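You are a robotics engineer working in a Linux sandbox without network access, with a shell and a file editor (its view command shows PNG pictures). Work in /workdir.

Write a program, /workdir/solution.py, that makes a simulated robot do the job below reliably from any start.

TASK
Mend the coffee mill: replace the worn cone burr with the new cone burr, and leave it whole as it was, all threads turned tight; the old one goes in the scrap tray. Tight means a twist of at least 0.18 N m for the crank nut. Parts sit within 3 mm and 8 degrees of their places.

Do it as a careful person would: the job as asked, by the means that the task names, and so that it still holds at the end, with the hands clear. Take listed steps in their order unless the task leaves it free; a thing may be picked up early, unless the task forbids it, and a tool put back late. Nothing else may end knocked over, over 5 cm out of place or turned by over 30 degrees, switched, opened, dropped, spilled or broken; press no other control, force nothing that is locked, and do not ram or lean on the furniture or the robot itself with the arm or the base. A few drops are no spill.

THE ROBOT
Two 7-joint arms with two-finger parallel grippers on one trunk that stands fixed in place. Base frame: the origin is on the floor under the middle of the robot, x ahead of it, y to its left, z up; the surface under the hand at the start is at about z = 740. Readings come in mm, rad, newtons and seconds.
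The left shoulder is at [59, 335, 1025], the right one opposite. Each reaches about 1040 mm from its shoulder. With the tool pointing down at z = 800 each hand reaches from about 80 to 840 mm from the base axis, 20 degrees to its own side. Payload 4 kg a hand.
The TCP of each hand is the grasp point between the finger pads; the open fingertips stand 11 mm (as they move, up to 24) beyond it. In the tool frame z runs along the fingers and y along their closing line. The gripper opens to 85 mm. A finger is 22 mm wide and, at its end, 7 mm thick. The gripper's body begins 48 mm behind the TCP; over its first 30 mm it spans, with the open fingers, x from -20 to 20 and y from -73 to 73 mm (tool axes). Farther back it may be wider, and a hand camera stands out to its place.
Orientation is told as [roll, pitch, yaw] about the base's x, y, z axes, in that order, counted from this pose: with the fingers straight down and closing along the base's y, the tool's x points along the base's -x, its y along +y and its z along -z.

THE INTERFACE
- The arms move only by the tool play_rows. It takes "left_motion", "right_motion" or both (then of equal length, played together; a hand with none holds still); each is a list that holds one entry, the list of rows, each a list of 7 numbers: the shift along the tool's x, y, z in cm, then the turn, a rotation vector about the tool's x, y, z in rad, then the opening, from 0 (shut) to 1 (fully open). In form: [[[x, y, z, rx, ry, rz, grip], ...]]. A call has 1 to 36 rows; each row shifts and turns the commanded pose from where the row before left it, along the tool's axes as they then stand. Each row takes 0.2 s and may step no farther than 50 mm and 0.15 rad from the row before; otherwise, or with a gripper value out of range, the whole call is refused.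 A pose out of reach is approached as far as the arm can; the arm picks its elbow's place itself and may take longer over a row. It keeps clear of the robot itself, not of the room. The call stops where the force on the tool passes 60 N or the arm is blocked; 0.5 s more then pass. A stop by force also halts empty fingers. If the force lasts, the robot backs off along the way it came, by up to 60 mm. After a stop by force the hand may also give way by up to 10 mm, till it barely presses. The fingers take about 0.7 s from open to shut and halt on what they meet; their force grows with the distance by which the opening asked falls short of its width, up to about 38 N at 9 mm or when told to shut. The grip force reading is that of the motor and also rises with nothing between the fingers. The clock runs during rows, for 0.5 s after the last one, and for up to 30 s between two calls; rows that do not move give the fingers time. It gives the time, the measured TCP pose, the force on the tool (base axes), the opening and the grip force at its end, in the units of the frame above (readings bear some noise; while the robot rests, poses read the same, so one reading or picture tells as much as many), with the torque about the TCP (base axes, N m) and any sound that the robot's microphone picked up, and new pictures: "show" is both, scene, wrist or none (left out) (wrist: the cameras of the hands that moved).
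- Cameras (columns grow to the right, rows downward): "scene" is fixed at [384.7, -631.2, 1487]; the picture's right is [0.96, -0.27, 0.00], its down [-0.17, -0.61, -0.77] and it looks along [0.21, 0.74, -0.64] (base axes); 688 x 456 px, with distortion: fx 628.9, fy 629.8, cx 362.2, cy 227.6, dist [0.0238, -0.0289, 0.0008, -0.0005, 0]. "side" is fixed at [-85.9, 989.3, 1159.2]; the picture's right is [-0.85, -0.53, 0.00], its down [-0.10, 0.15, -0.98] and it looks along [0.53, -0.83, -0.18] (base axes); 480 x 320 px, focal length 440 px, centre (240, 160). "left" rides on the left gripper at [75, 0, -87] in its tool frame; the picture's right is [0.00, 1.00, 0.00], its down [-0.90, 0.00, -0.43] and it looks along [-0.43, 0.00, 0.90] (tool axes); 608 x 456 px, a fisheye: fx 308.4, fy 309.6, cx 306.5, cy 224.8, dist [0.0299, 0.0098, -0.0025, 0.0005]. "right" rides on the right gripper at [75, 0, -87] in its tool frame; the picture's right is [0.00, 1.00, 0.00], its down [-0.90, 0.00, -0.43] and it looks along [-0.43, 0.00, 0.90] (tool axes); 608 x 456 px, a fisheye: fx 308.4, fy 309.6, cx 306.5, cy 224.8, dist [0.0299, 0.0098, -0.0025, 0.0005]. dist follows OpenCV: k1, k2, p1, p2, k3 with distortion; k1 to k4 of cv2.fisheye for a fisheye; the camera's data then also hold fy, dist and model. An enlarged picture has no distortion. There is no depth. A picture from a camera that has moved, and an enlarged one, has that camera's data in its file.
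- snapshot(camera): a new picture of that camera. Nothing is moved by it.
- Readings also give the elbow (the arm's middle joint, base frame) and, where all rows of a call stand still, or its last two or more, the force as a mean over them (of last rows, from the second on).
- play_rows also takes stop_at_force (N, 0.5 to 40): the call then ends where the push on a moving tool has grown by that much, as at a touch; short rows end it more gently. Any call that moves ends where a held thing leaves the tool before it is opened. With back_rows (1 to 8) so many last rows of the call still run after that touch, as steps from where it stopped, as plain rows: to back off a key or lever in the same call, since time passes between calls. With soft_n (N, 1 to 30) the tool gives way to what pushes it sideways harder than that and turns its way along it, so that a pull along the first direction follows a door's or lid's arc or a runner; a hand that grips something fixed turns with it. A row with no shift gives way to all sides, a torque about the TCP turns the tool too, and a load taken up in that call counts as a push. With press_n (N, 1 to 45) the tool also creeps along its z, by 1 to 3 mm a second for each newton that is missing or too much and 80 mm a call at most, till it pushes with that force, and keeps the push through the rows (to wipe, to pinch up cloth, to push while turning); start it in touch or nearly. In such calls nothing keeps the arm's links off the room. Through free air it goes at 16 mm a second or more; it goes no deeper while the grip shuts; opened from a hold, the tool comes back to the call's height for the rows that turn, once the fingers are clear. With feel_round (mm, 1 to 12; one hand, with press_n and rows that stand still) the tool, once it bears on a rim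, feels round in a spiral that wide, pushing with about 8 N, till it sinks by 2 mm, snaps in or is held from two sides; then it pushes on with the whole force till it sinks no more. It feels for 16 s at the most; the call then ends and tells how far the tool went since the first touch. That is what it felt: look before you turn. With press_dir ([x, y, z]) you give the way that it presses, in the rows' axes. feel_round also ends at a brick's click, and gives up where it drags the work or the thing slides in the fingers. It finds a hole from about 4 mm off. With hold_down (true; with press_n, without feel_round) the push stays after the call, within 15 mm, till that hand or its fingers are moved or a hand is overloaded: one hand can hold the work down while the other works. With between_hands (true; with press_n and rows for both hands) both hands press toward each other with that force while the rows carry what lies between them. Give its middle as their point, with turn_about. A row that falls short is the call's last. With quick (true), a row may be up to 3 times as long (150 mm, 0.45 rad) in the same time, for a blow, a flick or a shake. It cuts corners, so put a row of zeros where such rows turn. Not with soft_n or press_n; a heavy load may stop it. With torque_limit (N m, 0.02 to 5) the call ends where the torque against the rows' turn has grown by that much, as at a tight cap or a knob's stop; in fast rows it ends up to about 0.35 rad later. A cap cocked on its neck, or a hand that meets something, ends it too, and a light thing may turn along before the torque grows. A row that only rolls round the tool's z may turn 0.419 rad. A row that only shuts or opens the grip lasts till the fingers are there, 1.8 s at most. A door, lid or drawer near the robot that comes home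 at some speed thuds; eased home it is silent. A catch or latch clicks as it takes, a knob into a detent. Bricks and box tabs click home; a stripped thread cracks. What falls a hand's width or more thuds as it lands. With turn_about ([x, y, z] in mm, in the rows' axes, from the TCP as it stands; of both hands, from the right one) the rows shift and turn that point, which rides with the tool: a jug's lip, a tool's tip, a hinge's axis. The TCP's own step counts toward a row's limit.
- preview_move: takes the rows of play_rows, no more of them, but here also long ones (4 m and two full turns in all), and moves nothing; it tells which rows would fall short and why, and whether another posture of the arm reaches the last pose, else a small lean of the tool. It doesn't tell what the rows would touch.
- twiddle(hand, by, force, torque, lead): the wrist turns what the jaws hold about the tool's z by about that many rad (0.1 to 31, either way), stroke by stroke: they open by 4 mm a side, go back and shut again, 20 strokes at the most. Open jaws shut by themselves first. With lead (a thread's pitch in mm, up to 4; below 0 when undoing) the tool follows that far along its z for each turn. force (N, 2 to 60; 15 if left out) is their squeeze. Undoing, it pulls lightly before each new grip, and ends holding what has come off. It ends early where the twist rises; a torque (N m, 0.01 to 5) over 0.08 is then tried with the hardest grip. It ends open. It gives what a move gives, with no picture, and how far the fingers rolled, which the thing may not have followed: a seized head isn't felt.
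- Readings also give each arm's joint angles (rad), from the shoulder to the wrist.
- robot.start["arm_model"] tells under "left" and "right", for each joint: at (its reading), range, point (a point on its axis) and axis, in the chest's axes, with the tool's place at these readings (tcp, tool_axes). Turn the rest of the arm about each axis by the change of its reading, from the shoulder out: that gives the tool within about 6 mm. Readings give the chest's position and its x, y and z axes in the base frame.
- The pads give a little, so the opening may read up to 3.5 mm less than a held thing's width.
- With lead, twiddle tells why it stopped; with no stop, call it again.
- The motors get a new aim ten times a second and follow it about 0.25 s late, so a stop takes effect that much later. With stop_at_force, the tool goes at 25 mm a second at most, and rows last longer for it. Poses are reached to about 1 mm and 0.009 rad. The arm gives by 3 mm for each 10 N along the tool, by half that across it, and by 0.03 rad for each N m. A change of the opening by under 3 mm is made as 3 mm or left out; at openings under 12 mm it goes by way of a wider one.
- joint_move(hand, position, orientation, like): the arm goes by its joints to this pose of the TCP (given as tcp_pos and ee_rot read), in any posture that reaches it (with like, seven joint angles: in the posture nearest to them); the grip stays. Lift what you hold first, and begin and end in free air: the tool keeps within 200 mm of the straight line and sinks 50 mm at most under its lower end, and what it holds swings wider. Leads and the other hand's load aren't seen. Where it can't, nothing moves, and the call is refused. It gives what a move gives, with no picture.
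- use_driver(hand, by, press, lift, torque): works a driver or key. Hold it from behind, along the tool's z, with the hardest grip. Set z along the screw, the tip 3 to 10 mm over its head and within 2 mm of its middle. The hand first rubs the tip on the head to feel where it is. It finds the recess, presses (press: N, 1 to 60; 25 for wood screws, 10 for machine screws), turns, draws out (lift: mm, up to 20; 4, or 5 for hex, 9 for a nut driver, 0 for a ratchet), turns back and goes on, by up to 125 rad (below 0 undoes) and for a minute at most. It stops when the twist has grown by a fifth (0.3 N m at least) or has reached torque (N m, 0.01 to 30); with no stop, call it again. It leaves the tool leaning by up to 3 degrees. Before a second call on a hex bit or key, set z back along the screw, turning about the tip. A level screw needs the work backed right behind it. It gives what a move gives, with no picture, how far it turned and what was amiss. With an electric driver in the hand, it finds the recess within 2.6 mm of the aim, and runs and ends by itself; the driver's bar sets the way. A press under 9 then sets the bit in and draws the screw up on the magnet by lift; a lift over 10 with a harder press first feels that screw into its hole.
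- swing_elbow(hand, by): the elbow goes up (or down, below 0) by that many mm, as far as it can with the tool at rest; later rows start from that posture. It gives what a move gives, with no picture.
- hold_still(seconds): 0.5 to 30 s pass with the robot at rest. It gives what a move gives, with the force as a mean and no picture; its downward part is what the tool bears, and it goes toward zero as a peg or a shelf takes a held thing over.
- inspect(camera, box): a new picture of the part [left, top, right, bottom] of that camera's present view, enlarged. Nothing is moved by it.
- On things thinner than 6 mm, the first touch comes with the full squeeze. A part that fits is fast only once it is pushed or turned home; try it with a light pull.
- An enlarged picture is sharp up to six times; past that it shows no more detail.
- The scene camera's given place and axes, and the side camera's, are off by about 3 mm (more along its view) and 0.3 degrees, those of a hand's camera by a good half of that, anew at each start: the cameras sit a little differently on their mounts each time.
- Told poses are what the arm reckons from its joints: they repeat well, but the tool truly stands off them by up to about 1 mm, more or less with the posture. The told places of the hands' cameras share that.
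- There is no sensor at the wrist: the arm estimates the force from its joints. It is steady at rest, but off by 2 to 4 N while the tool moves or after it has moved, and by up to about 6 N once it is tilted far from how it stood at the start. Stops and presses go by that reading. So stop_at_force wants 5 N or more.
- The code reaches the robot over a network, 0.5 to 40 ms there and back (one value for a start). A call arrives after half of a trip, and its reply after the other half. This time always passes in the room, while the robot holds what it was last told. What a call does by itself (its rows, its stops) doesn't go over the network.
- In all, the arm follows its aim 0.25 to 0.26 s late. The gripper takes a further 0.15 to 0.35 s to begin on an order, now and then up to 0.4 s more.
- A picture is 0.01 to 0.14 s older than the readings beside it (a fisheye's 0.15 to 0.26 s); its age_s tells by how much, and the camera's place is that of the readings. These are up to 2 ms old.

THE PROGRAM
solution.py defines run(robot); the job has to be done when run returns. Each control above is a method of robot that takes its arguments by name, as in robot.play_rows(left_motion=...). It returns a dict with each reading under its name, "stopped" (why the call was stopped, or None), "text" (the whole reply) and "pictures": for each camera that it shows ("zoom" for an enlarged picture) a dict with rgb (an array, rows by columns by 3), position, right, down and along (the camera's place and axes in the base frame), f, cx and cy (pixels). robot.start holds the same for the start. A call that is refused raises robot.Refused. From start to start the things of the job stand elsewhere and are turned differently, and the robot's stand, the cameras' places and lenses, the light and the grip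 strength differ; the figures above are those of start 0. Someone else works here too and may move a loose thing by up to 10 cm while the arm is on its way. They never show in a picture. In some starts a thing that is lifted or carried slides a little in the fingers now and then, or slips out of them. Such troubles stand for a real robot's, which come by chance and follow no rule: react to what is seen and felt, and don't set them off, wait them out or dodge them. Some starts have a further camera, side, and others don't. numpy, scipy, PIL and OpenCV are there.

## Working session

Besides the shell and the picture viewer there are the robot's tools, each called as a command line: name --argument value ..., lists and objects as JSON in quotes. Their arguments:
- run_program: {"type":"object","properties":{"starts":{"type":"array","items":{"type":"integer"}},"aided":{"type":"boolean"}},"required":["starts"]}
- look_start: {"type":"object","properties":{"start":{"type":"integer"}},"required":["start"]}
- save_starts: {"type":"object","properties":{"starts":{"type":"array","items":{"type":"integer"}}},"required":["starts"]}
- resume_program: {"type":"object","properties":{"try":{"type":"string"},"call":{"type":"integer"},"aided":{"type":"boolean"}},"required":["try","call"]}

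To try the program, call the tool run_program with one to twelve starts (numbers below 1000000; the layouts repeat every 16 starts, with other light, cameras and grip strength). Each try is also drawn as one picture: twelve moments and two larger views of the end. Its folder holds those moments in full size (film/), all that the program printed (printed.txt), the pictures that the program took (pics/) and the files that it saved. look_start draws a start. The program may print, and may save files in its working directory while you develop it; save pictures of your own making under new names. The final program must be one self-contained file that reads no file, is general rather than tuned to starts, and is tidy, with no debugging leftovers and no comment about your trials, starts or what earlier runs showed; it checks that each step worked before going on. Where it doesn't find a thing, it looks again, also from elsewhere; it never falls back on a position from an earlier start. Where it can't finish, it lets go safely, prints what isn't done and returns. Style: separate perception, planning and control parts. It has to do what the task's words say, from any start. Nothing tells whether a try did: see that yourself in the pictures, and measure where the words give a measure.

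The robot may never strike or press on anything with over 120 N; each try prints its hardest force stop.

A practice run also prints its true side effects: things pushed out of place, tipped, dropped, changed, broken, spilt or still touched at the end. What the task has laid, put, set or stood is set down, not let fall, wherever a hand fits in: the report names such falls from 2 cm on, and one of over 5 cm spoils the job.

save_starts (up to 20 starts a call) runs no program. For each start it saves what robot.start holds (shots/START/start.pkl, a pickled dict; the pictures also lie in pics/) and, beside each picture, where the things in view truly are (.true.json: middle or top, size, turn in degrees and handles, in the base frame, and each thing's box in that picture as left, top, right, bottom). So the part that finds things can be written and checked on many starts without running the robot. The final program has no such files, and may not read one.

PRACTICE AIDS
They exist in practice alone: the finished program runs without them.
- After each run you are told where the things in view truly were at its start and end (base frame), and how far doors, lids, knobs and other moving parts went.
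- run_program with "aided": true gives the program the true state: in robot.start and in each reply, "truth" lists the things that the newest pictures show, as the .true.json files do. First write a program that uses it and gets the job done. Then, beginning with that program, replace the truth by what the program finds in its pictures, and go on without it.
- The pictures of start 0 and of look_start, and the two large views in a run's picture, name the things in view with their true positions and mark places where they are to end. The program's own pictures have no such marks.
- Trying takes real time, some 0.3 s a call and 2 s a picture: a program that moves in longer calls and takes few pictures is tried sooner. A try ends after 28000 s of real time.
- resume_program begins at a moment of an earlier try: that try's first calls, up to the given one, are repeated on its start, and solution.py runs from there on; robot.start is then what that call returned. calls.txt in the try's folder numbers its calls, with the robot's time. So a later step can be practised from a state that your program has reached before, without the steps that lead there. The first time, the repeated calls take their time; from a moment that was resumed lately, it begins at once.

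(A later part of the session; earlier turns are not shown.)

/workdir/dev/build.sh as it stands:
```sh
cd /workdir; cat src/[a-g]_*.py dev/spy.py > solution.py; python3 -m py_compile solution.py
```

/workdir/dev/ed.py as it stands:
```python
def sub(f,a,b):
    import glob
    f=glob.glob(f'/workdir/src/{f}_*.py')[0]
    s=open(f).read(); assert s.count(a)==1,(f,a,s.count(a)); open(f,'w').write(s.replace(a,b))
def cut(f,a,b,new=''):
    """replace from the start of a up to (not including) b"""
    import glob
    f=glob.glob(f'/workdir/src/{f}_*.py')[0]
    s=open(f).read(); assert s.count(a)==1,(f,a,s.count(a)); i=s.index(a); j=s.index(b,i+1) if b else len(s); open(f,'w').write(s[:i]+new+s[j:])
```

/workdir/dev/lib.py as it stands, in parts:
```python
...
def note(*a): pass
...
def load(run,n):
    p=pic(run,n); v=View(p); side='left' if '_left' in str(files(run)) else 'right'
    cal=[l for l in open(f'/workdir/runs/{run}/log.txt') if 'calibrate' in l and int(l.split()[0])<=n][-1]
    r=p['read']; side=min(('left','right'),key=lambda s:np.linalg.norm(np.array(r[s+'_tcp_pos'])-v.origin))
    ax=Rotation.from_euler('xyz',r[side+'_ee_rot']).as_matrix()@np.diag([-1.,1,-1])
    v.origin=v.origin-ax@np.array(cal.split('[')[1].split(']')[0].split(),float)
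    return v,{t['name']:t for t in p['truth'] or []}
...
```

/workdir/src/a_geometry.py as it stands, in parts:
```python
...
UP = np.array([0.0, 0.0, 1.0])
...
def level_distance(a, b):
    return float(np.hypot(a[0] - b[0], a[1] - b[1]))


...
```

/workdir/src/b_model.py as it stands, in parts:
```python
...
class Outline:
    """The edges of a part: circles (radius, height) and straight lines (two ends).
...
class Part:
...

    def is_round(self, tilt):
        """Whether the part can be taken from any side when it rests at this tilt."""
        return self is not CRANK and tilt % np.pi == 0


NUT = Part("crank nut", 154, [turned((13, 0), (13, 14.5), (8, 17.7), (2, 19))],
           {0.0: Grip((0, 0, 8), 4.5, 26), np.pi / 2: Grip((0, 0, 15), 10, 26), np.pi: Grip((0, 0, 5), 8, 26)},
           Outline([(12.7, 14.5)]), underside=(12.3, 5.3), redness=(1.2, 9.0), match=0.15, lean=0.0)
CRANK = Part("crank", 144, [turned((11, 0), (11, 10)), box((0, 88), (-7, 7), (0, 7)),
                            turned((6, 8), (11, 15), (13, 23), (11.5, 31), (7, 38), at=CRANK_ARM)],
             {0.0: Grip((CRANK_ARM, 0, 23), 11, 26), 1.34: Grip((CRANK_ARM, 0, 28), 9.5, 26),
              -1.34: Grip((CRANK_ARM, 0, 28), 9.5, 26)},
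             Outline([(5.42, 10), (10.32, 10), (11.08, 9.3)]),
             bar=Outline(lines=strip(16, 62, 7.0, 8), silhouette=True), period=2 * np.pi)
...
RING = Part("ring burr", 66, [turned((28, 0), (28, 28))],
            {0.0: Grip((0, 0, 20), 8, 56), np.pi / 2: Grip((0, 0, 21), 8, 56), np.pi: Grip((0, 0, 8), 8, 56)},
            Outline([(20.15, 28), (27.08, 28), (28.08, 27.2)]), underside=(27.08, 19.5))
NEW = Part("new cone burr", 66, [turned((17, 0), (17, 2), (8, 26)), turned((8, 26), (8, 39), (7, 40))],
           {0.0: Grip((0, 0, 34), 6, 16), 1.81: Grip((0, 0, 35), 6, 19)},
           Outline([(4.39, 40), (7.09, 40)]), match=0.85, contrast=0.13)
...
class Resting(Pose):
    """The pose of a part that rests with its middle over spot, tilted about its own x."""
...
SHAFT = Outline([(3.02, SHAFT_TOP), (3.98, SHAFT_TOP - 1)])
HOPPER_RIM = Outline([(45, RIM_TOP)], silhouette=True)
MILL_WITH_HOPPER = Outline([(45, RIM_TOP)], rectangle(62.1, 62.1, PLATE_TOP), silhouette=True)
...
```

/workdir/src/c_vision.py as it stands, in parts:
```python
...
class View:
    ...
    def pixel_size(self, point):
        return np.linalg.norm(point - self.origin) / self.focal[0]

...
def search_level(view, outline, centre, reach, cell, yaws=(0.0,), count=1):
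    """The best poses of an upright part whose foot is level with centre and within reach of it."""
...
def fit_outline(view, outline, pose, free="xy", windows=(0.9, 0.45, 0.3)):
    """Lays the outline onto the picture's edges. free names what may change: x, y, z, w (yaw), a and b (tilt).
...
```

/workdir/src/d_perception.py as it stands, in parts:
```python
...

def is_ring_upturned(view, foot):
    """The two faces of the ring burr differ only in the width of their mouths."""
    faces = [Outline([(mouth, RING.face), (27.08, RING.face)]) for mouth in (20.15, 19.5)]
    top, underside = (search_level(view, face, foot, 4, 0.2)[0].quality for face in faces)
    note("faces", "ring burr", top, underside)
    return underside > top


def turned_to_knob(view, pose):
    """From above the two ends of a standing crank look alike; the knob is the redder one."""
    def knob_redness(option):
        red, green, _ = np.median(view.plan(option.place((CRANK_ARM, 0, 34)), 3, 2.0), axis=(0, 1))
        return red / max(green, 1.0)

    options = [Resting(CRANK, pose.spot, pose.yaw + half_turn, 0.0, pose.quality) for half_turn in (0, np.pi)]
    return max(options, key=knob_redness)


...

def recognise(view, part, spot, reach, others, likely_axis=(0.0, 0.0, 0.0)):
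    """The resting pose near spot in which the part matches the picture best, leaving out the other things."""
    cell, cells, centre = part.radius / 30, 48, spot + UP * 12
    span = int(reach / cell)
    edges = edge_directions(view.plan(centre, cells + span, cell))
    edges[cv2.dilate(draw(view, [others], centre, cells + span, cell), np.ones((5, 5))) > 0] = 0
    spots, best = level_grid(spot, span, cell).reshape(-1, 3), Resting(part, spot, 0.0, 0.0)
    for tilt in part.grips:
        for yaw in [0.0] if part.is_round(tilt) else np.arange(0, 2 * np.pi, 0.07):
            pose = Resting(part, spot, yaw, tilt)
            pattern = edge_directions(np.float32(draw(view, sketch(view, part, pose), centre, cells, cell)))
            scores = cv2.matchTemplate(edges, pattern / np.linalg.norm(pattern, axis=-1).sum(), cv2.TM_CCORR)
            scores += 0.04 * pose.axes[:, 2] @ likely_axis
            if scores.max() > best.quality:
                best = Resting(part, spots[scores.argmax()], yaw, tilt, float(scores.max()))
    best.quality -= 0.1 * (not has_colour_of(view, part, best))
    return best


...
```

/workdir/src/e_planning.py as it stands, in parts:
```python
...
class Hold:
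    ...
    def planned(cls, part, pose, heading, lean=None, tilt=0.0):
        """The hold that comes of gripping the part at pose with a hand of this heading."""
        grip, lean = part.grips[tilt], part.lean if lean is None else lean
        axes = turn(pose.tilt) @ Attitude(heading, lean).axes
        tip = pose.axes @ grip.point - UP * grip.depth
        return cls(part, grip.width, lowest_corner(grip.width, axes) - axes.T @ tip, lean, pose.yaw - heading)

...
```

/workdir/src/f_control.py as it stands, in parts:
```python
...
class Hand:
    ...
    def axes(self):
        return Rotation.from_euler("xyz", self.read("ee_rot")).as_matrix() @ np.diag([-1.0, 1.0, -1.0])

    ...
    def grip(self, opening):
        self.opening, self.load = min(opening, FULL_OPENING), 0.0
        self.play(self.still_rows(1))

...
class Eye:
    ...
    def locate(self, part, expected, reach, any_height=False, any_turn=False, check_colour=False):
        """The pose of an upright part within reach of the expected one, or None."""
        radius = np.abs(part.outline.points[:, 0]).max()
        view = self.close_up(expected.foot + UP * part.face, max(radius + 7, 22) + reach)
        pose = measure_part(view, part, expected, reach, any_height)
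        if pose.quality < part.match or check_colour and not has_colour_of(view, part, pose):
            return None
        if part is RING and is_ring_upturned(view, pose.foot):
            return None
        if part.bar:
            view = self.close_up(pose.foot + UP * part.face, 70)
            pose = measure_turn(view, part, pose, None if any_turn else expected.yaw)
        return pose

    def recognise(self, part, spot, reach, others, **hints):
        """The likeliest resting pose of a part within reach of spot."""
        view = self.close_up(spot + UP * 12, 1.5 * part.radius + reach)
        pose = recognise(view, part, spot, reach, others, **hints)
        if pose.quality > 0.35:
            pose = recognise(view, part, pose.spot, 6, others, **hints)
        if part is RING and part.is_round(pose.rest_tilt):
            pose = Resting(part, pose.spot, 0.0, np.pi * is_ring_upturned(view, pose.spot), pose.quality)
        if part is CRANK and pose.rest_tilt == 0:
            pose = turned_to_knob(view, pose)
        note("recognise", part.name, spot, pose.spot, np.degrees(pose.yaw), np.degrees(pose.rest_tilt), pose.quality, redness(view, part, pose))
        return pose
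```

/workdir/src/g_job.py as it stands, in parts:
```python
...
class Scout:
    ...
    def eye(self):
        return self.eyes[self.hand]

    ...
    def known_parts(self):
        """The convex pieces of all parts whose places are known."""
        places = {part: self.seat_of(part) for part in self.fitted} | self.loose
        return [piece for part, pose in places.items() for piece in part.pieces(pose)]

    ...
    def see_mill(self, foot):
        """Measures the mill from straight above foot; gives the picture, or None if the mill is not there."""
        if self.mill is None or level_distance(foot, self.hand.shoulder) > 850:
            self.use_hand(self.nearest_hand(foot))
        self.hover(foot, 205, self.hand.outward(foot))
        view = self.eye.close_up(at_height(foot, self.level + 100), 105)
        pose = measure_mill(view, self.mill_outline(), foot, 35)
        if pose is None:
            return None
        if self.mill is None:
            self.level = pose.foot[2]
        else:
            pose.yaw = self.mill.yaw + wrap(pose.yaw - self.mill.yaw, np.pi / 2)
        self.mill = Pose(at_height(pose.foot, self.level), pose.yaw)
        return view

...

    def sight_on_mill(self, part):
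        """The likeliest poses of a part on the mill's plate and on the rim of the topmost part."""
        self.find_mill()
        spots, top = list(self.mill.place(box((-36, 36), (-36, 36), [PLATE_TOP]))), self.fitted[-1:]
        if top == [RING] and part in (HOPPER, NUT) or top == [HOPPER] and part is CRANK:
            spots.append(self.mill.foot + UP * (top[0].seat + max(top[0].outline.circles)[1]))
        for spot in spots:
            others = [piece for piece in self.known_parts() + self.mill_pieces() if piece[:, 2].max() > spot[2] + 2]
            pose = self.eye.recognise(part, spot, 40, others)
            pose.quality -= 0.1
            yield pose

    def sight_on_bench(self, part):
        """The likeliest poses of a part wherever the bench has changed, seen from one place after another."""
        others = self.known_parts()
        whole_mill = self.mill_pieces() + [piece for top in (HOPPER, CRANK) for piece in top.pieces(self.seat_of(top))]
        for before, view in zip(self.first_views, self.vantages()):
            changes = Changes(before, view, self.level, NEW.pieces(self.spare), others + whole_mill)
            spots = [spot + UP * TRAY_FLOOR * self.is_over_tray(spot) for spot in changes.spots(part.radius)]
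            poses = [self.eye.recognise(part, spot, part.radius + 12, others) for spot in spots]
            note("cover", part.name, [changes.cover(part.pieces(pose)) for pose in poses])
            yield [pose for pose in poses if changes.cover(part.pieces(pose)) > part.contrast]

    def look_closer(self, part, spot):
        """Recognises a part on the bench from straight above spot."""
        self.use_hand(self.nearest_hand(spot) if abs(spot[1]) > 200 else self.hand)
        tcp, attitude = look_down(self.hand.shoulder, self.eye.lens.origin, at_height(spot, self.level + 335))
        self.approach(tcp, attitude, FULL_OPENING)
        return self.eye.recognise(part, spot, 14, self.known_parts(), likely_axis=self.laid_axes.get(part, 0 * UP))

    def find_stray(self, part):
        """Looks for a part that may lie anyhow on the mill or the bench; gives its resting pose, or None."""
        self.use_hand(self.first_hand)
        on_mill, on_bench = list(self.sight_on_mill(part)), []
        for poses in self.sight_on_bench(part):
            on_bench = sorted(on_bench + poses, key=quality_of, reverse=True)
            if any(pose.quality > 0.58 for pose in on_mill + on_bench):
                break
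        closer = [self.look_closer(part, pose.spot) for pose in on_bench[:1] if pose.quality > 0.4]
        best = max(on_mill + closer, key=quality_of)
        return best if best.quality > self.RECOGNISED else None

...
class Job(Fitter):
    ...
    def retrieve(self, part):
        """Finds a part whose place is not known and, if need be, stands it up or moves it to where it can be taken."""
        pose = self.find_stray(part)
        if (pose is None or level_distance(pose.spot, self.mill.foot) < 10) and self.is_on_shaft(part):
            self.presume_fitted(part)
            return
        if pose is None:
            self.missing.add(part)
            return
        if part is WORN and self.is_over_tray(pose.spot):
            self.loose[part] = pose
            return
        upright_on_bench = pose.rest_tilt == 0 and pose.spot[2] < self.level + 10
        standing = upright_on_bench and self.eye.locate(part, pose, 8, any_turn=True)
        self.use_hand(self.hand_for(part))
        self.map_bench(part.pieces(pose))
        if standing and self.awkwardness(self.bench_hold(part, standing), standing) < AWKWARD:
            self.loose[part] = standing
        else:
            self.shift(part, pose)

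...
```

```bash
cd /workdir; cat dev/lib.py dev/pv.py dev/ed.py dev/x6.py dev/spy.py; ls dev runs | head -120; python3 dev/pv.py 048_start26 83 93 94 110 297 304 577 590
```

```text
import glob,sys,os
sys.path.insert(0,'/workdir/dev')
exec(''.join(open(f).read() for f in sorted(glob.glob('/workdir/src/[a-g]_*.py'))))
from pv import pic,files
from PIL import Image
def note(*a): pass
NAMES={NUT:'crank nut',CRANK:'mill crank',HOPPER:'mill hopper',RING:'ring burr',WORN:'worn cone burr',NEW:'cone burr'}
def load(run,n):
    p=pic(run,n); v=View(p); side='left' if '_left' in str(files(run)) else 'right'
    cal=[l for l in open(f'/workdir/runs/{run}/log.txt') if 'calibrate' in l and int(l.split()[0])<=n][-1]
    r=p['read']; side=min(('left','right'),key=lambda s:np.linalg.norm(np.array(r[s+'_tcp_pos'])-v.origin))
    ax=Rotation.from_euler('xyz',r[side+'_ee_rot']).as_matrix()@np.diag([-1.,1,-1])
    v.origin=v.origin-ax@np.array(cal.split('[')[1].split(']')[0].split(),float)
    return v,{t['name']:t for t in p['truth'] or []}
def overlay(v,part,pose,size=330):
    c=pose.place(part.middle); cell=part.radius*3.2/size; n=size//2
    im=np.uint8(v.plan(c,n,cell)); sk=sketch(v,part,pose,c,n,cell)[...,0]
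    e=cv2.Canny(np.uint8(sk*4),50,100)>0; im[e]=(0,255,255); return im
def sheet(ims,cols=4,path='/workdir/dev/m1.png'):
    h,w=ims[0].shape[:2]; out=np.zeros((h*((len(ims)-1)//cols+1),w*min(cols,len(ims)),3),np.uint8)
    for i,im in enumerate(ims): out[i//cols*h:i//cols*h+h,i%cols*w:i%cols*w+w]=im
    Image.fromarray(out).save(path)
import sys,glob,pickle,numpy as np
from PIL import Image
sys.path.insert(0,'/workdir/dev'); from mont import mont
def files(run):
    cams=sorted(glob.glob(f'/workdir/runs/{run}/cam*.pkl'),key=lambda f:int(f.split('cam')[-1][:-4])); pics=sorted(glob.glob(f'/workdir/runs/{run}/pics/*.png'),key=lambda f:int(f.split('/')[-1].split('_')[0]))[-len(cams):]
    return {int(c.split('cam')[-1][:-4]):(c,p) for c,p in zip(cams,pics)}
def pic(run,n):
    c,p=files(run)[n]; return dict(pickle.load(open(c,'rb')),rgb=np.array(Image.open(p).convert('RGB')))
if __name__=='__main__':
    fs=[]
    for a in sys.argv[1:]:
        if '_' in a: run=a; continue
        fs.append(files(run)[int(a)][1])
    mont(fs,'/workdir/dev/m1.png',min(len(fs),4),400)
def sub(f,a,b):
    import glob
    f=glob.glob(f'/workdir/src/{f}_*.py')[0]
    s=open(f).read(); assert s.count(a)==1,(f,a,s.count(a)); open(f,'w').write(s.replace(a,b))
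def cut(f,a,b,new=''):
    """replace from the start of a up to (not including) b"""
    import glob
    f=glob.glob(f'/workdir/src/{f}_*.py')[0]
    s=open(f).read(); assert s.count(a)==1,(f,a,s.count(a)); i=s.index(a); j=s.index(b,i+1) if b else len(s); open(f,'w').write(s[:i]+new+s[j:])

_note0=note; _RNG=[None]; _DROPS=[0]
def note(*a):
    _note0(*a)
    if a[0]=='grip':
        _ST['drop']=None
        if _RNG[0].random()<0.25 and _DROPS[0]<3: _ST['drop']=float(_RNG[0].uniform(20,450))
    if a[0]=='lowered': _ST['drop']=None
    if a[0]=='INJECTED DROP': _DROPS[0]+=1
_run1=run
def run(robot):
    _RNG[0]=np.random.default_rng(int(robot.start['pictures']['scene']['rgb'].sum()))
    _run1(robot)

import pickle as _pk, sys as _sys
_LOG=open('log.txt','w'); _ST={'n':0,'t':0,'T':{},'last':{}}
_NAMES={'crank':'mill crank','hopper':'mill hopper','new cone burr':'cone burr'}
def extra(r):
    return ' / '.join(l for l in r['text'].split('\n') if not l.startswith(('left_','right_','chest','t:')) and 'joints allow' not in l)[:330]
def _f(a):
    if isinstance(a,(np.ndarray,list)): return '['+' '.join(f'{x:.2f}' for x in a)+']'
    return f'{a:.2f}' if isinstance(a,(float,np.floating)) else str(a)
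def _tr(n):
    t=_ST['T'].get(_NAMES.get(n,n))
    return '' if not t or 'centre' not in t else f" <T {t['centre'][0]:.0f} {t['centre'][1]:.0f} z{t['foot_top_z'][0]:.0f} y{t['yaw']:.0f} t{t.get('tilt')}>"
def note(*a):
    n='coffee mill' if a[0] in('shaft','mill','rim') else (a[1] if len(a)>1 and isinstance(a[1],str) else None)
    print(_ST['n'],f"{_ST['t']:.0f}s",*map(_f,a),_tr(n) if n else '',file=_LOG,flush=True)
class _Spy:
    def __init__(s,r): s._r=r; s.start=r.start; s.Refused=r.Refused; _ST['T']={t['name']:t for t in r.start.get('truth') or []}
    def __getattr__(s,name):
        f=getattr(s._r,name)
        def g(**k):
            _ST['n']+=1
            key=next((q for q in k if q.endswith('_motion')),None)
            if name=='play_rows' and _ST.get('drop') is not None and k[key][0][0][6]==0:
                rows=[list(q) for q in k[key][0]]; path=np.cumsum([np.linalg.norm(q[:3])*10 for q in rows])
                if path[-1]>_ST['drop']:
                    i=max(int(np.searchsorted(path,_ST['drop']))-1,0); _ST['drop']=None; rows=rows[:i+4]
                    for q in rows[i:]: q[6]=min(1.0,_ST['last'][key[:-6]+'opening']/85+0.2)
                    f(**dict(k,**{key:[rows]})); r=f(**{key:[[[0.0]*7]]}); r['stopped']='the held thing left the tool'; note('INJECTED DROP',r[key[:-6]+'tcp_pos'])
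                else: _ST['drop']-=path[-1]; r=f(**k)
            else: r=f(**k)
            _ST['t']=r.get('t',_ST['t'])
            if r.get('pictures'):
                _ST['T']={t['name']:t for t in r.get('truth') or []}
                for c,p in r['pictures'].items(): _pk.dump(dict({k:v for k,v in p.items() if k!='rgb'},truth=r.get('truth'),read=_ST['last']),open(f"cam{_ST['n']:03d}.pkl",'wb'))
            elif 'left_tcp_pos' in r:
                _ST['last']={k:v for k,v in r.items() if k not in('pictures','text','truth')}
                e=extra(r)
                if name=='play_rows' and e and any(w in e.lower() for w in('sound','heard','thud','left the','slip','slid')): note('text',e)
            return r
        return g
_run=run
def run(robot):
    try: _run(_Spy(robot))
    finally: note('end')
dev:
build.sh
collect.py
e1.py
e10.py
e2.py
e3.py
e4.py
e5.py
e6.py
e7.py
e8.py
e9.py
ed.py
ev.py
final.sh
geo.py
joints.py
lay.py
lg.sh
lib.py
lib0.py
lib1.py
m1.png
m2.png
m3.png
mont.py
overview.py
polish1.py
polish2.py
polish3.py
polish4.py
polish5.py
polish6.py
pv.py
q.py
q2.py
q3.py
reach.py
scene0.png
scene1.png
scene2.png
scene3.png
show.py
spy.py
t1.py
t10.py
t11.py
t12.py
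t13.py
t14.py
t2.py
t3.py
t4.py
t5.py
t6.py
t7.py
t8.py
t9.py
tr.py
vis1.py
x1.py
x2.py
x3.py
x4.py
x5.py
x6.py
x7.py
x8.py
x9.py
xlib.py

runs:
026_start0
026_start17
027_start0
028_start0
029_start0
030_start0
031_start1
031_start6
032_start1
032_start10
032_start15
032_start5
032_start8
032_start9
033_start11
033_start12
033_start13
033_start14
033_start2
033_start5
034_start5
035_start5
036_start11
036_start12
036_start2
036_start5
037_start16
037_start17
037_start18
037_start19
037_start20
037_start3
037_start4
037_start7
038_start21
038_start22
038_start23
038_start24
038_start25
038_start26
038_start27
038_start7
039_start28
039_start29
039_start30
039_start31
039_start32
```

View /workdir/dev/m1.png

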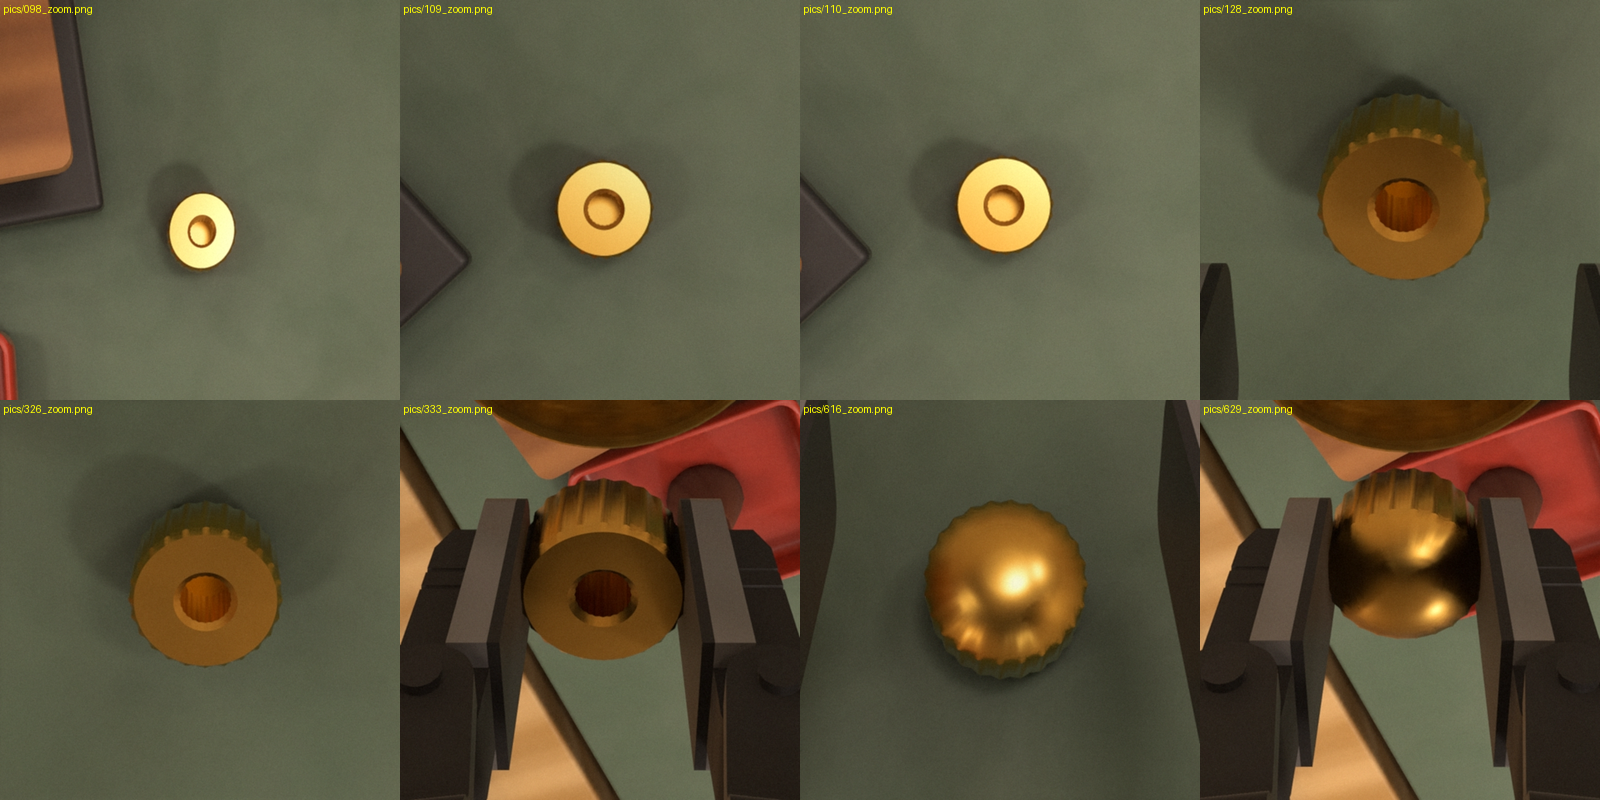

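```bash
cd /workdir; cat > dev/e11.py <<'E'
from lib import *
import re
rows=[]
for run in sorted(os.listdir('/workdir/runs')):
    if run<'037': continue
    lp=f'/workdir/runs/{run}/log.txt'
    if not os.path.exists(lp): continue
    for l in open(lp):
        m=re.match(r'(\d+) \S+ (measure|recognise) crank nut (.*)',l)
        if not m: continue
        n=int(m[1]); vs=re.findall(r'\[([^\]]*)\]',l)
        try: v,T=load(run,n)
        except Exception as e: continue
        t=T.get('crank nut')
        if not t or 'centre' not in t: continue
        foot=np.array(vs[0 if m[2]=='measure' else 1].split(),float)
        if level_distance(foot,t['centre'])>8: continue
        o=Outline([(5.3,19),(12.3,19)]); o2=Outline([(5.3,19)])
        cell=max(0.25,v.pixel_size(foot))
        q=search_level(v,o,foot,5,0.3)[0].quality; q2=search_level(v,o2,foot,5,0.3)[0].quality
        rows.append((t.get('tilt') or 0,round(q,2),round(q2,2),run,n,m[2]))
up=[r for r in rows if r[0]<20]; dn=[r for r in rows if r[0]>160]
print(len(up),len(dn))
print('upright top'); [print(r) for r in sorted(up,key=lambda r:-r[1])[:8]]; [print(r) for r in sorted(up,key=lambda r:-r[2])[:8]]
print('upturned'); [print(r) for r in sorted(dn,key=lambda r:r[1])[:25]]
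E
cd dev; timeout 570 python3 e11.py
```

```text
299 23
upright top
(0, 0.65, 0.59, '039_start32', 81, 'measure')
(0, 0.6, 0.83, '040_start36', 162, 'measure')
(0, 0.59, 0.83, '040_start36', 161, 'recognise')
(0, 0.59, 0.64, '048_start59', 88, 'recognise')
(0, 0.58, 0.66, '043_start55', 367, 'recognise')
(0, 0.58, 0.68, '043_start55', 368, 'measure')
(0, 0.58, 0.77, '048_start59', 93, 'recognise')
(0, 0.58, 0.77, '048_start59', 94, 'measure')
(0, 0.44, 0.85, '044_start55', 344, 'measure')
(0, 0.59, 0.83, '040_start36', 161, 'recognise')
(0, 0.6, 0.83, '040_start36', 162, 'measure')
(0, 0.47, 0.81, '048_start63', 494, 'measure')
(0, 0.45, 0.8, '040_start30', 371, 'measure')
(0, 0.41, 0.78, '041_start46', 318, 'measure')
(0, 0.48, 0.77, '041_start47', 316, 'measure')
(0, 0.41, 0.77, '042_start51', 79, 'recognise')
upturned
(180, 0.63, 0.68, '048_start26', 321, 'measure')
(180, 0.63, 0.65, '048_start26', 381, 'measure')
(180, 0.65, 0.69, '048_start26', 363, 'measure')
(180, 0.65, 0.71, '048_start26', 401, 'measure')
(180, 0.66, 0.68, '048_start26', 437, 'measure')
(180, 0.67, 0.68, '048_start26', 419, 'measure')
(180, 0.68, 0.66, '048_start26', 110, 'measure')
(179, 0.69, 0.67, '048_start26', 339, 'measure')
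(180, 0.7, 0.64, '048_start26', 304, 'measure')
(180, 0.7, 0.69, '048_start26', 498, 'measure')
(180, 0.71, 0.7, '048_start26', 412, 'measure')
(180, 0.74, 0.78, '048_start26', 297, 'measure')
(180, 0.74, 0.75, '048_start26', 332, 'measure')
(180, 0.78, 0.76, '048_start26', 374, 'measure')
(180, 0.79, 0.77, '048_start26', 448, 'measure')
(180, 0.96, 0.98, '039_start33', 139, 'measure')
(180, 0.96, 0.97, '048_start26', 492, 'measure')
(180, 0.98, 0.98, '048_start26', 468, 'recognise')
(180, 0.99, 0.98, '048_start26', 83, 'recognise')
(180, 0.99, 0.98, '048_start26', 93, 'recognise')
(180, 0.99, 0.99, '048_start26', 94, 'measure')
(180, 0.99, 0.99, '048_start26', 475, 'recognise')
(180, 0.99, 0.99, '048_start26', 476, 'measure')
```

```bash
cd /workdir; python3 dev/pv.py 048_start64 192 195 203 207; grep -n "" runs/048_start64/log.txt | sed -n '/slipped/,$p' | cut -c1-190 | head -60
```

```text
74:179 557s setback new cone burr a part slipped out of the fingers  <T 634 -106 z740 y164 t0>
75:183 561s mill [678.21 28.54 738.32] 18.27 0.96 0.99  <T 678 29 z740 y-72 t0>
76:183 561s STEP new cone burr retrieve  <T 639 -80 z738 y-173 t29>
77:185 562s mill [678.29 28.59 738.24] 18.28 0.96 0.97  <T 678 29 z740 y-72 t0>
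78:186 562s recognise new cone burr [655.40 -16.89 813.29] [667.30 -25.39 813.29] 308.82 103.71 0.47 1.23  <T 639 -80 z738 y-173 t29>
79:187 562s recognise new cone burr [632.82 51.48 813.29] [626.59 51.48 813.29] 16.04 103.71 0.30 1.59  <T 639 -80 z738 y-173 t29>
80:188 562s recognise new cone burr [723.77 5.69 813.29] [721.50 2.86 813.29] 196.52 103.71 0.29 1.46  <T 639 -80 z738 y-173 t29>
81:189 562s recognise new cone burr [701.19 74.06 813.29] [706.85 78.03 813.29] 20.05 103.71 0.33 1.54  <T 639 -80 z738 y-173 t29>
82:192 568s recognise new cone burr [648.00 -78.00 738.29] [643.47 -79.13 738.29] 12.03 103.71 0.48 1.13  <T 639 -80 z738 y-173 t29>
83:192 568s cover new cone burr [0.45]  <T 639 -80 z738 y-173 t29>
84:195 571s recognise new cone burr [652.00 -76.00 738.29] [644.63 -80.53 738.29] 28.07 103.71 0.51 1.12  <T 639 -80 z738 y-173 t29>
85:196 571s recognise new cone burr [586.00 -450.00 738.29] [596.77 -463.03 738.29] 92.25 103.71 0.40 1.96  <T 639 -80 z738 y-173 t29>
86:196 571s cover new cone burr [0.46 0.03]  <T 639 -80 z738 y-173 t29>
87:199 574s recognise new cone burr [652.00 -74.00 738.29] [640.10 -87.03 738.29] 0.00 0.00 0.41 0.96  <T 639 -80 z738 y-173 t29>
88:200 574s recognise new cone burr [608.00 -460.00 738.29] [592.70 -446.40 738.29] 328.88 103.71 0.35 2.41  <T 639 -80 z738 y-173 t29>
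89:200 574s cover new cone burr [0.24 0.06]  <T 639 -80 z738 y-173 t29>
90:203 578s recognise new cone burr [650.00 -98.00 738.29] [643.77 -86.67 738.29] 16.04 103.71 0.54 1.13  <T 639 -80 z738 y-173 t29>
91:204 578s recognise new cone burr [586.00 -448.00 738.29] [594.50 -482.57 738.29] 0.00 0.00 0.49 1.74  <T 639 -80 z738 y-173 t29>
92:204 578s cover new cone burr [0.35 0.00]  <T 639 -80 z738 y-173 t29>
93:207 583s recognise new cone burr [643.77 -86.67 738.29] [650.57 -73.63 738.29] 12.03 103.71 0.29 1.01  <T 639 -80 z738 y-173 t29>
94:210 586s mill [678.42 28.82 738.62] 18.26 0.96 0.99  <T 678 29 z740 y-72 t0>
95:211 586s measure new cone burr [677.59 29.15 782.11] 0.43 0.54 1.11  <T 639 -80 z738 y-173 t29>
96:211 586s STEP worn cone burr check_tray  <T 519 56 z744 y-76 t0>
97:213 590s tray [518.00 56.00 738.29] 0.96 2.72 
98:216 594s recognise worn cone burr [519.09 56.07 742.29] [520.23 57.20 742.29] 0.00 0.00 0.90 1.83  <T 519 56 z744 y-76 t0>
99:218 597s end 
```

View /workdir/dev/m1.png

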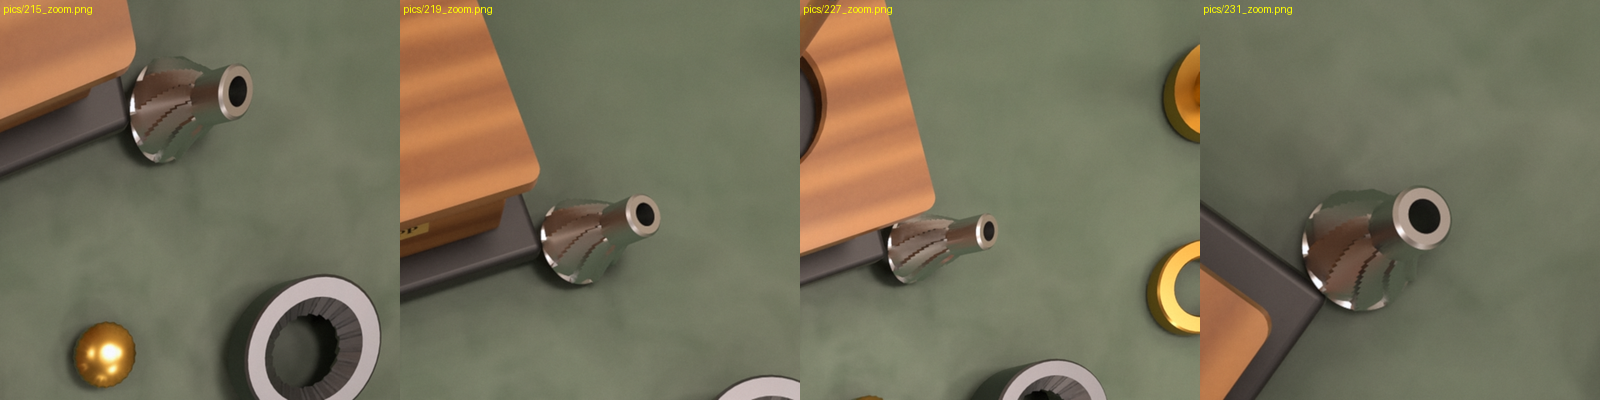

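```bash
cd /workdir; cat > dev/e12.py <<'E'
from lib import *
import re,pickle
rows=[]
for run in sorted(os.listdir('/workdir/runs')):
    if run<'039': continue
    lp=f'/workdir/runs/{run}/log.txt'
    if not os.path.exists(lp): continue
    for l in open(lp):
        m=re.match(r'(\d+) \S+ (measure|recognise) crank nut (.*)',l)
        if not m: continue
        n=int(m[1]); vs=re.findall(r'\[([^\]]*)\]',l)
        try: v,T=load(run,n)
        except Exception as e: continue
        t=T.get('crank nut')
        if not t or 'centre' not in t: continue
        foot=np.array(vs[0 if m[2]=='measure' else 1].split(),float)
        if level_distance(foot,t['centre'])>8: continue
        out=[]
        for o in (Outline([(5.3,19),(12.3,19)]),Outline([(5.2,19)]),Outline([(5.2,19),(4.1,18)])):
            f=search_level(v,o,foot,6,0.3)[0]
            p=fit_outline(v,o,f,'xyz',(0.6,0.4))
            out+=[round(f.quality,2),round(p.quality,2)]
        rows.append((t.get('tilt') or 0,out,run,n,m[2]))
up=[r for r in rows if r[0]<20]; dn=[r for r in rows if r[0]>160]
for k in range(6):
    print(k,sorted([r[1][k] for r in up])[-6:],sorted([r[1][k] for r in dn])[:6])
E
cd dev; timeout 570 python3 e12.py
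```

```text
0 [0.58, 0.58, 0.59, 0.59, 0.6, 0.65] [0.63, 0.63, 0.65, 0.65, 0.66, 0.67]
1 [0.45, 0.45, 0.46, 0.46, 0.46, 0.48] [0.49, 0.54, 0.55, 0.56, 0.57, 0.57]
2 [0.82, 0.82, 0.83, 0.85, 0.85, 0.87] [0.61, 0.62, 0.63, 0.64, 0.64, 0.65]
3 [0.51, 0.52, 0.53, 0.55, 0.55, 0.93] [0.87, 0.88, 0.88, 0.88, 0.91, 0.91]
4 [0.82, 0.83, 0.83, 0.84, 0.84, 0.88] [0.63, 0.65, 0.65, 0.67, 0.68, 0.7]
5 [0.45, 0.45, 0.45, 0.46, 0.55, 0.57] [0.76, 0.77, 0.78, 0.8, 0.82, 0.84]
```

```bash
cd /workdir; grep -n "slipped" runs/0[34]*/log.txt | cut -c1-170 | while read l; do f=${l%%:*}; grep -q INJECTED $f || echo "$l"; done
```

```text
runs/037_start18/log.txt:102:224 646s setback hopper a part slipped out of the fingers  <T 398 -196 z740 y-101 t0>
runs/041_start44/log.txt:54:136 476s setback ring burr a part slipped out of the fingers  <T 685 -74 z806 y-81 t0>
runs/041_start49/log.txt:116:248 693s setback crank a part slipped out of the fingers  <T 420 -243 z740 y-160 t0>
runs/046_start56/log.txt:33:91 386s setback crank a part slipped out of the fingers  <T 648 42 z914 y-94 t0>
runs/046_start59/log.txt:53:135 472s setback ring burr a part slipped out of the fingers  <T 703 -85 z806 y-103 t0>
runs/047_start56/log.txt:109:234 649s TRIAL left [0.00 0.00] a part slipped out of the fingers
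runs/048_start26/log.txt:23:70 349s setback crank nut a part slipped out of the fingers  <T 656 93 z948 y87 t0>
runs/048_start26/log.txt:263:502 1243s setback crank nut a part slipped out of the fingers  <T 565 -64 z740 y67 t180>
runs/048_start59/log.txt:20:71 374s setback crank nut a part slipped out of the fingers  <T 703 -85 z894 y-103 t0>
runs/048_start63/log.txt:85:193 586s setback ring burr a part slipped out of the fingers  <T 456 103 z740 y-56 t0>
runs/048_start63/log.txt:106:225 640s setback ring burr a part slipped out of the fingers  <T 570 -37 z729 y-115 t90>
runs/048_start64/log.txt:74:179 557s setback new cone burr a part slipped out of the fingers  <T 634 -106 z740 y164 t0>
```

```bash
cd /workdir; cp -r src old/src_048b; cd dev; cat > p7.py <<'E'
from ed import *
cut('d','def is_ring_upturned','def turned_to_knob','''def is_upturned(view, part, foot):
    """Whether a ring burr or a nut stands on its head: the ring's lower mouth is narrower, the nut's is its only one."""
    if part is RING:
        faces = [Outline([(mouth, RING.face), (27.08, RING.face)]) for mouth in (20.15, 19.5)]
        top, underside = (search_level(view, face, foot, 4, 0.2)[0].quality for face in faces)
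        note("faces", "ring burr", top, underside)
        return underside > top
    mouth = fit_outline(view, NUT_MOUTH, search_level(view, NUT_MOUTH, foot, 6, 0.3)[0], "xyz", (0.6, 0.4))
    note("mouth", "crank nut", mouth.quality)
    return mouth.quality > 0.66


''')
sub('d','''    """Whether a ring burr or a nut stands on its head: the ring's lower mouth is narrower, the nut's is its only one."""''','''    """Whether the ring burr or the nut shows the camera the mouth of its underside."""''')
sub('b','HOPPER_RIM =','NUT_MOUTH = Outline([(5.2, 19), (4.1, 18)])  # of an upturned nut\nHOPPER_RIM =')
sub('f','''        if part is RING and is_ring_upturned(view, pose.foot):''','''        if part in (RING, NUT) and is_upturned(view, part, pose.foot):''')
sub('f','''        if part is RING and part.is_round(pose.rest_tilt):
            pose = Resting(part, pose.spot, 0.0, np.pi * is_ring_upturned(view, pose.spot), pose.quality)''','''        if part in (RING, NUT) and part.is_round(pose.rest_tilt):
            pose = Resting(part, pose.spot, 0.0, np.pi * is_upturned(view, part, pose.spot), pose.quality)''')
# propped tilts
sub('b','''    def is_round(self, tilt):''','''    def grip(self, tilt):
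        """The grip for the nearest tilt at which the part rests by itself."""
        return self.grips[min(self.grips, key=lambda own: abs(own - tilt))]

    def tilts(self, propped):
        """The tilts at which the part rests by itself, and if propped, those at which it may lean on something."""
        between = np.arange(-2.0 if self is CRANK else 0.0, 2.1 if self is CRANK else 3.0, 0.25)
        return [*self.grips, *(tilt for tilt in between if propped and min(abs(tilt - np.array([*self.grips]))) > 0.12)]

    def is_round(self, tilt):''')
sub('d','def recognise(view, part, spot, reach, others, likely_axis=(0.0, 0.0, 0.0)):','def recognise(view, part, spot, reach, others, propped=False, likely_axis=(0.0, 0.0, 0.0)):')
sub('d','    for tilt in part.grips:','    for tilt in part.tilts(propped):')
sub('e','grip, lean = part.grips[tilt],','grip, lean = part.grip(tilt),')
E
python3 p7.py; cat > e13.py <<'E'
from lib import *
import time
for n,spot in((192,[648,-78,738.3]),(195,[652,-76,738.3]),(199,[652,-74,738.3]),(203,[650,-98,738.3]),(207,[643.8,-86.7,738.3])):
    v,T=load('048_start64',n); t0=time.time()
    p=recognise(v,NEW,np.array(spot),29,[],propped=True); print(n,p.spot,np.degrees([p.yaw,p.rest_tilt]),p.quality,time.time()-t0)
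    p=recognise(v,NEW,p.spot,6,[],propped=True); print(n,p.spot,np.degrees([p.yaw,p.rest_tilt]),p.quality)
print(T['cone burr'])
E
python3 e13.py
```

```text
192 [641.2 -76.3 738.3] [352.9420018   28.64788976] 0.6228479146957397 2.9409167766571045
192 [641.76666667 -76.3        738.3       ] [352.9420018   28.64788976] 0.6220415830612183
195 [637.83333333 -77.7        738.3       ] [352.9420018   28.64788976] 0.6201733946800232 2.856340169906616
195 [638.4 -77.7 738.3] [356.95270637  28.64788976] 0.6170377135276794
199 [639.53333333 -75.13333333 738.3       ] [352.9420018   28.64788976] 0.6711294651031494 2.9214115142822266
199 [640.1        -75.13333333 738.3       ] [356.95270637  28.64788976] 0.671147346496582
203 [639.8        -78.73333333 738.3       ] [356.95270637  28.64788976] 0.6069672107696533 2.826209545135498
203 [640.36666667 -78.73333333 738.3       ] [356.95270637  28.64788976] 0.6197253465652466
207 [639.26666667 -75.93333333 738.3       ] [352.9420018   28.64788976] 0.638539731502533 2.842313051223755
207 [639.26666667 -76.5        738.3       ] [352.9420018   28.64788976] 0.6352883577346802
{'name': 'cone burr', 'centre': [639.0, -80.0, 765.0], 'size': [34.0, 34.0, 40.0], 'yaw': -173.0, 'tilt': 29, 'foot_top_z': [738.0, 793.0]}
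```

```bash
cd /workdir/dev; cat > p8.py <<'E'
from ed import *
cut('b','    def tilts(self, propped):','    def is_round','''    def tilts(self, propped):
        """The tilts at which the part rests by itself and, if propped, those at which it may lean on something."""
        own = np.array([*self.grips])
        leaning = np.arange(-2.0, 2.1, 0.25) if self is CRANK else np.arange(0.0, 3.0, 0.25)
        return [*own, *(tilt for tilt in leaning if propped and np.abs(tilt - own).min() > 0.12)]

''')
sub('d','            scores += 0.04 * pose.axes[:, 2] @ likely_axis','            scores += 0.04 * pose.axes[:, 2] @ likely_axis - 0.05 * (tilt not in part.grips)')
sub('g','def sight_on_mill(self, part):','def sight_on_mill(self, part, propped):')
sub('g','pose = self.eye.recognise(part, spot, 40, others)','pose = self.eye.recognise(part, spot, 40, others, propped=propped)')
sub('g','def sight_on_bench(self, part):','def sight_on_bench(self, part, propped):')
sub('g','self.eye.recognise(part, spot, part.radius + 12, others) for','self.eye.recognise(part, spot, part.radius + 12, others, propped=propped) for')
sub('g','''        return self.eye.recognise(part, spot, 14, self.known_parts(), likely_axis=self.laid_axes.get(part, 0 * UP))''','''        return self.eye.recognise(part, spot, 16, self.known_parts(), propped=True,
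                                  likely_axis=self.laid_axes.get(part, 0 * UP))''')
sub('g','def find_stray(self, part):','def find_stray(self, part, propped):')
sub('g','list(self.sight_on_mill(part)), []','list(self.sight_on_mill(part, propped)), []')
sub('g','for poses in self.sight_on_bench(part):','for poses in self.sight_on_bench(part, propped):')
sub('g','''        pose = self.find_stray(part)
''','''        pose = self.find_stray(part, propped=False)
''')
sub('g','''            return
        if pose is None:
            self.missing.add(part)''','''            return
        pose = pose or self.find_stray(part, propped=True)
        if pose is None:
            self.missing.add(part)''')
E
python3 p8.py; cd ..; sh dev/build.sh; sed -n 176,186p runs/048_start64/calls.txt | cut -c1-150
```

```text
176 552.5 s play_rows
177 553.6 s play_rows
178 555.9 s play_rows
179 557.1 s play_rows
180 558.2 s play_rows
181 559.7 s play_rows
182 561.0 s play_rows
183 561.0 s inspect
184 562.5 s play_rows
185 562.5 s inspect
186 562.8 s inspect
```

run_program --starts '[64,26]' --aided true

```text
start 64: the program ran to its end; ended at 1065 s after 330 calls; force stops 0; side effects: none; picture: runs/049_start64/film.png
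truly, at the start (base frame, mm): coffee mill middle [678.0, 29.0, 822.0], turned -72.0 degrees; cone burr middle [634.0, -106.0, 760.0], turned 164.0 degrees; ring burr middle [678.0, 29.0, 820.0], turned -72.0 degrees; mill hopper middle [678.0, 29.0, 855.0], turned -72.0 degrees; mill crank middle [691.0, -11.0, 903.0], turned -72.0 degrees; crank nut middle [678.0, 29.0, 903.0], turned -72.0 degrees; worn cone burr middle [678.0, 29.0, 826.0], turned -72.0 degrees; scrap tray top [516.0, 54.0, 744.0], turned -90.0 degrees; piston seal middle [531.0, -221.0, 744.0], turned -90.0 degrees; valve needle middle [611.0, 231.0, 798.0], turned -90.0 degrees; tower shelf middle [421.0, 324.0, 760.0], turned -90.0 degrees; scrap tray middle [516.0, 54.0, 750.0], turned -90.0 degrees; upper post middle [611.0, 278.0, 811.0], turned -90.0 degrees; dome nut middle [341.0, 284.0, 749.0], turned -90.0 degrees; spacer ring middle [621.0, -221.0, 744.0], turned -90.0 degrees; piston seal middle [531.0, -306.0, 744.0], turned -90.0 degrees
truly, at the end (base frame, mm): coffee mill middle [678.0, 29.0, 822.0], turned -72.0 degrees; cone burr middle [678.0, 29.0, 826.0], turned 159.0 degrees; ring burr middle [679.0, 29.0, 820.0], turned -75.0 degrees; mill hopper middle [678.0, 28.0, 855.0], turned -70.0 degrees; mill crank middle [691.0, -11.0, 903.0], turned -72.0 degrees; crank nut middle [678.0, 29.0, 903.0], turned -93.0 degrees; worn cone burr middle [520.0, 56.0, 764.0], turned -77.0 degrees; scrap tray top [516.0, 54.0, 744.0], turned -90.0 degrees; scrap tray middle [516.0, 54.0, 750.0], turned -90.0 degrees; valve needle middle [611.0, 231.0, 798.0], turned -90.0 degrees; piston seal middle [531.0, -221.0, 744.0], turned -90.0 degrees; spare group head middle [606.0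, -486.0, 819.0], turned -90.0 degrees; upper post middle [611.0, 278.0, 811.0], turned -90.0 degrees; spacer ring middle [621.0, -221.0, 744.0], turned -90.0 degrees; piston middle [716.0, -221.0, 804.0], turned -90.0 degrees; upper post middle [611.0, 324.0, 811.0], turned -90.0 degrees
The mill is mended.

start 26: the program ran to its end; ended at 1170 s after 357 calls; force stops 0; side effects: none; picture: runs/049_start26/film.png
truly, at the start (base frame, mm): coffee mill middle [656.0, 94.0, 822.0], turned -81.0 degrees; cone burr middle [473.0, -7.0, 760.0], turned -89.0 degrees; ring burr middle [656.0, 94.0, 820.0], turned -81.0 degrees; mill hopper middle [656.0, 94.0, 855.0], turned -81.0 degrees; mill crank middle [663.0, 52.0, 903.0], turned -81.0 degrees; crank nut middle [656.0, 94.0, 903.0], turned -81.0 degrees; worn cone burr middle [656.0, 94.0, 826.0], turned -81.0 degrees; scrap tray top [516.0, 104.0, 744.0], turned -90.0 degrees; piston seal middle [531.0, -171.0, 744.0], turned -90.0 degrees; piston seal middle [531.0, -256.0, 744.0], turned -90.0 degrees; valve needle middle [611.0, 281.0, 798.0], turned -90.0 degrees; spacer ring middle [621.0, -171.0, 744.0], turned -90.0 degrees; upper post middle [611.0, 328.0, 811.0], turned -90.0 degrees; scrap tray middle [516.0, 104.0, 750.0], turned -90.0 degrees; tower shelf middle [421.0, 374.0, 760.0], turned -90.0 degrees; dome nut middle [341.0, 334.0, 749.0], turned -90.0 degrees
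truly, at the end (base frame, mm): coffee mill middle [656.0, 94.0, 822.0], turned -81.0 degrees; cone burr middle [657.0, 94.0, 826.0], turned -72.0 degrees; ring burr middle [656.0, 93.0, 820.0], turned -78.0 degrees; mill hopper middle [657.0, 93.0, 855.0], turned -82.0 degrees; mill crank middle [662.0, 52.0, 903.0], turned -83.0 degrees; crank nut middle [656.0, 94.0, 903.0], turned 65.0 degrees; worn cone burr middle [519.0, 102.0, 764.0], turned -93.0 degrees; scrap tray top [516.0, 104.0, 744.0], turned -90.0 degrees; scrap tray middle [516.0, 104.0, 750.0], turned -90.0 degrees; piston seal middle [531.0, -171.0, 744.0], turned -90.0 degrees; spacer ring middle [621.0, -171.0, 744.0], turned -90.0 degrees; valve needle middle [611.0, 281.0, 798.0], turned -90.0 degrees; spare group head middle [606.0, -436.0, 819.0], turned -90.0 degrees; piston middle [716.0, -171.0, 804.0], turned -90.0 degrees; piston seal middle [531.0, -256.0, 744.0], turned -90.0 degrees; piston collar middle [621.0, -256.0, 748.0], turned -90.0 degrees
The mill is mended.
```

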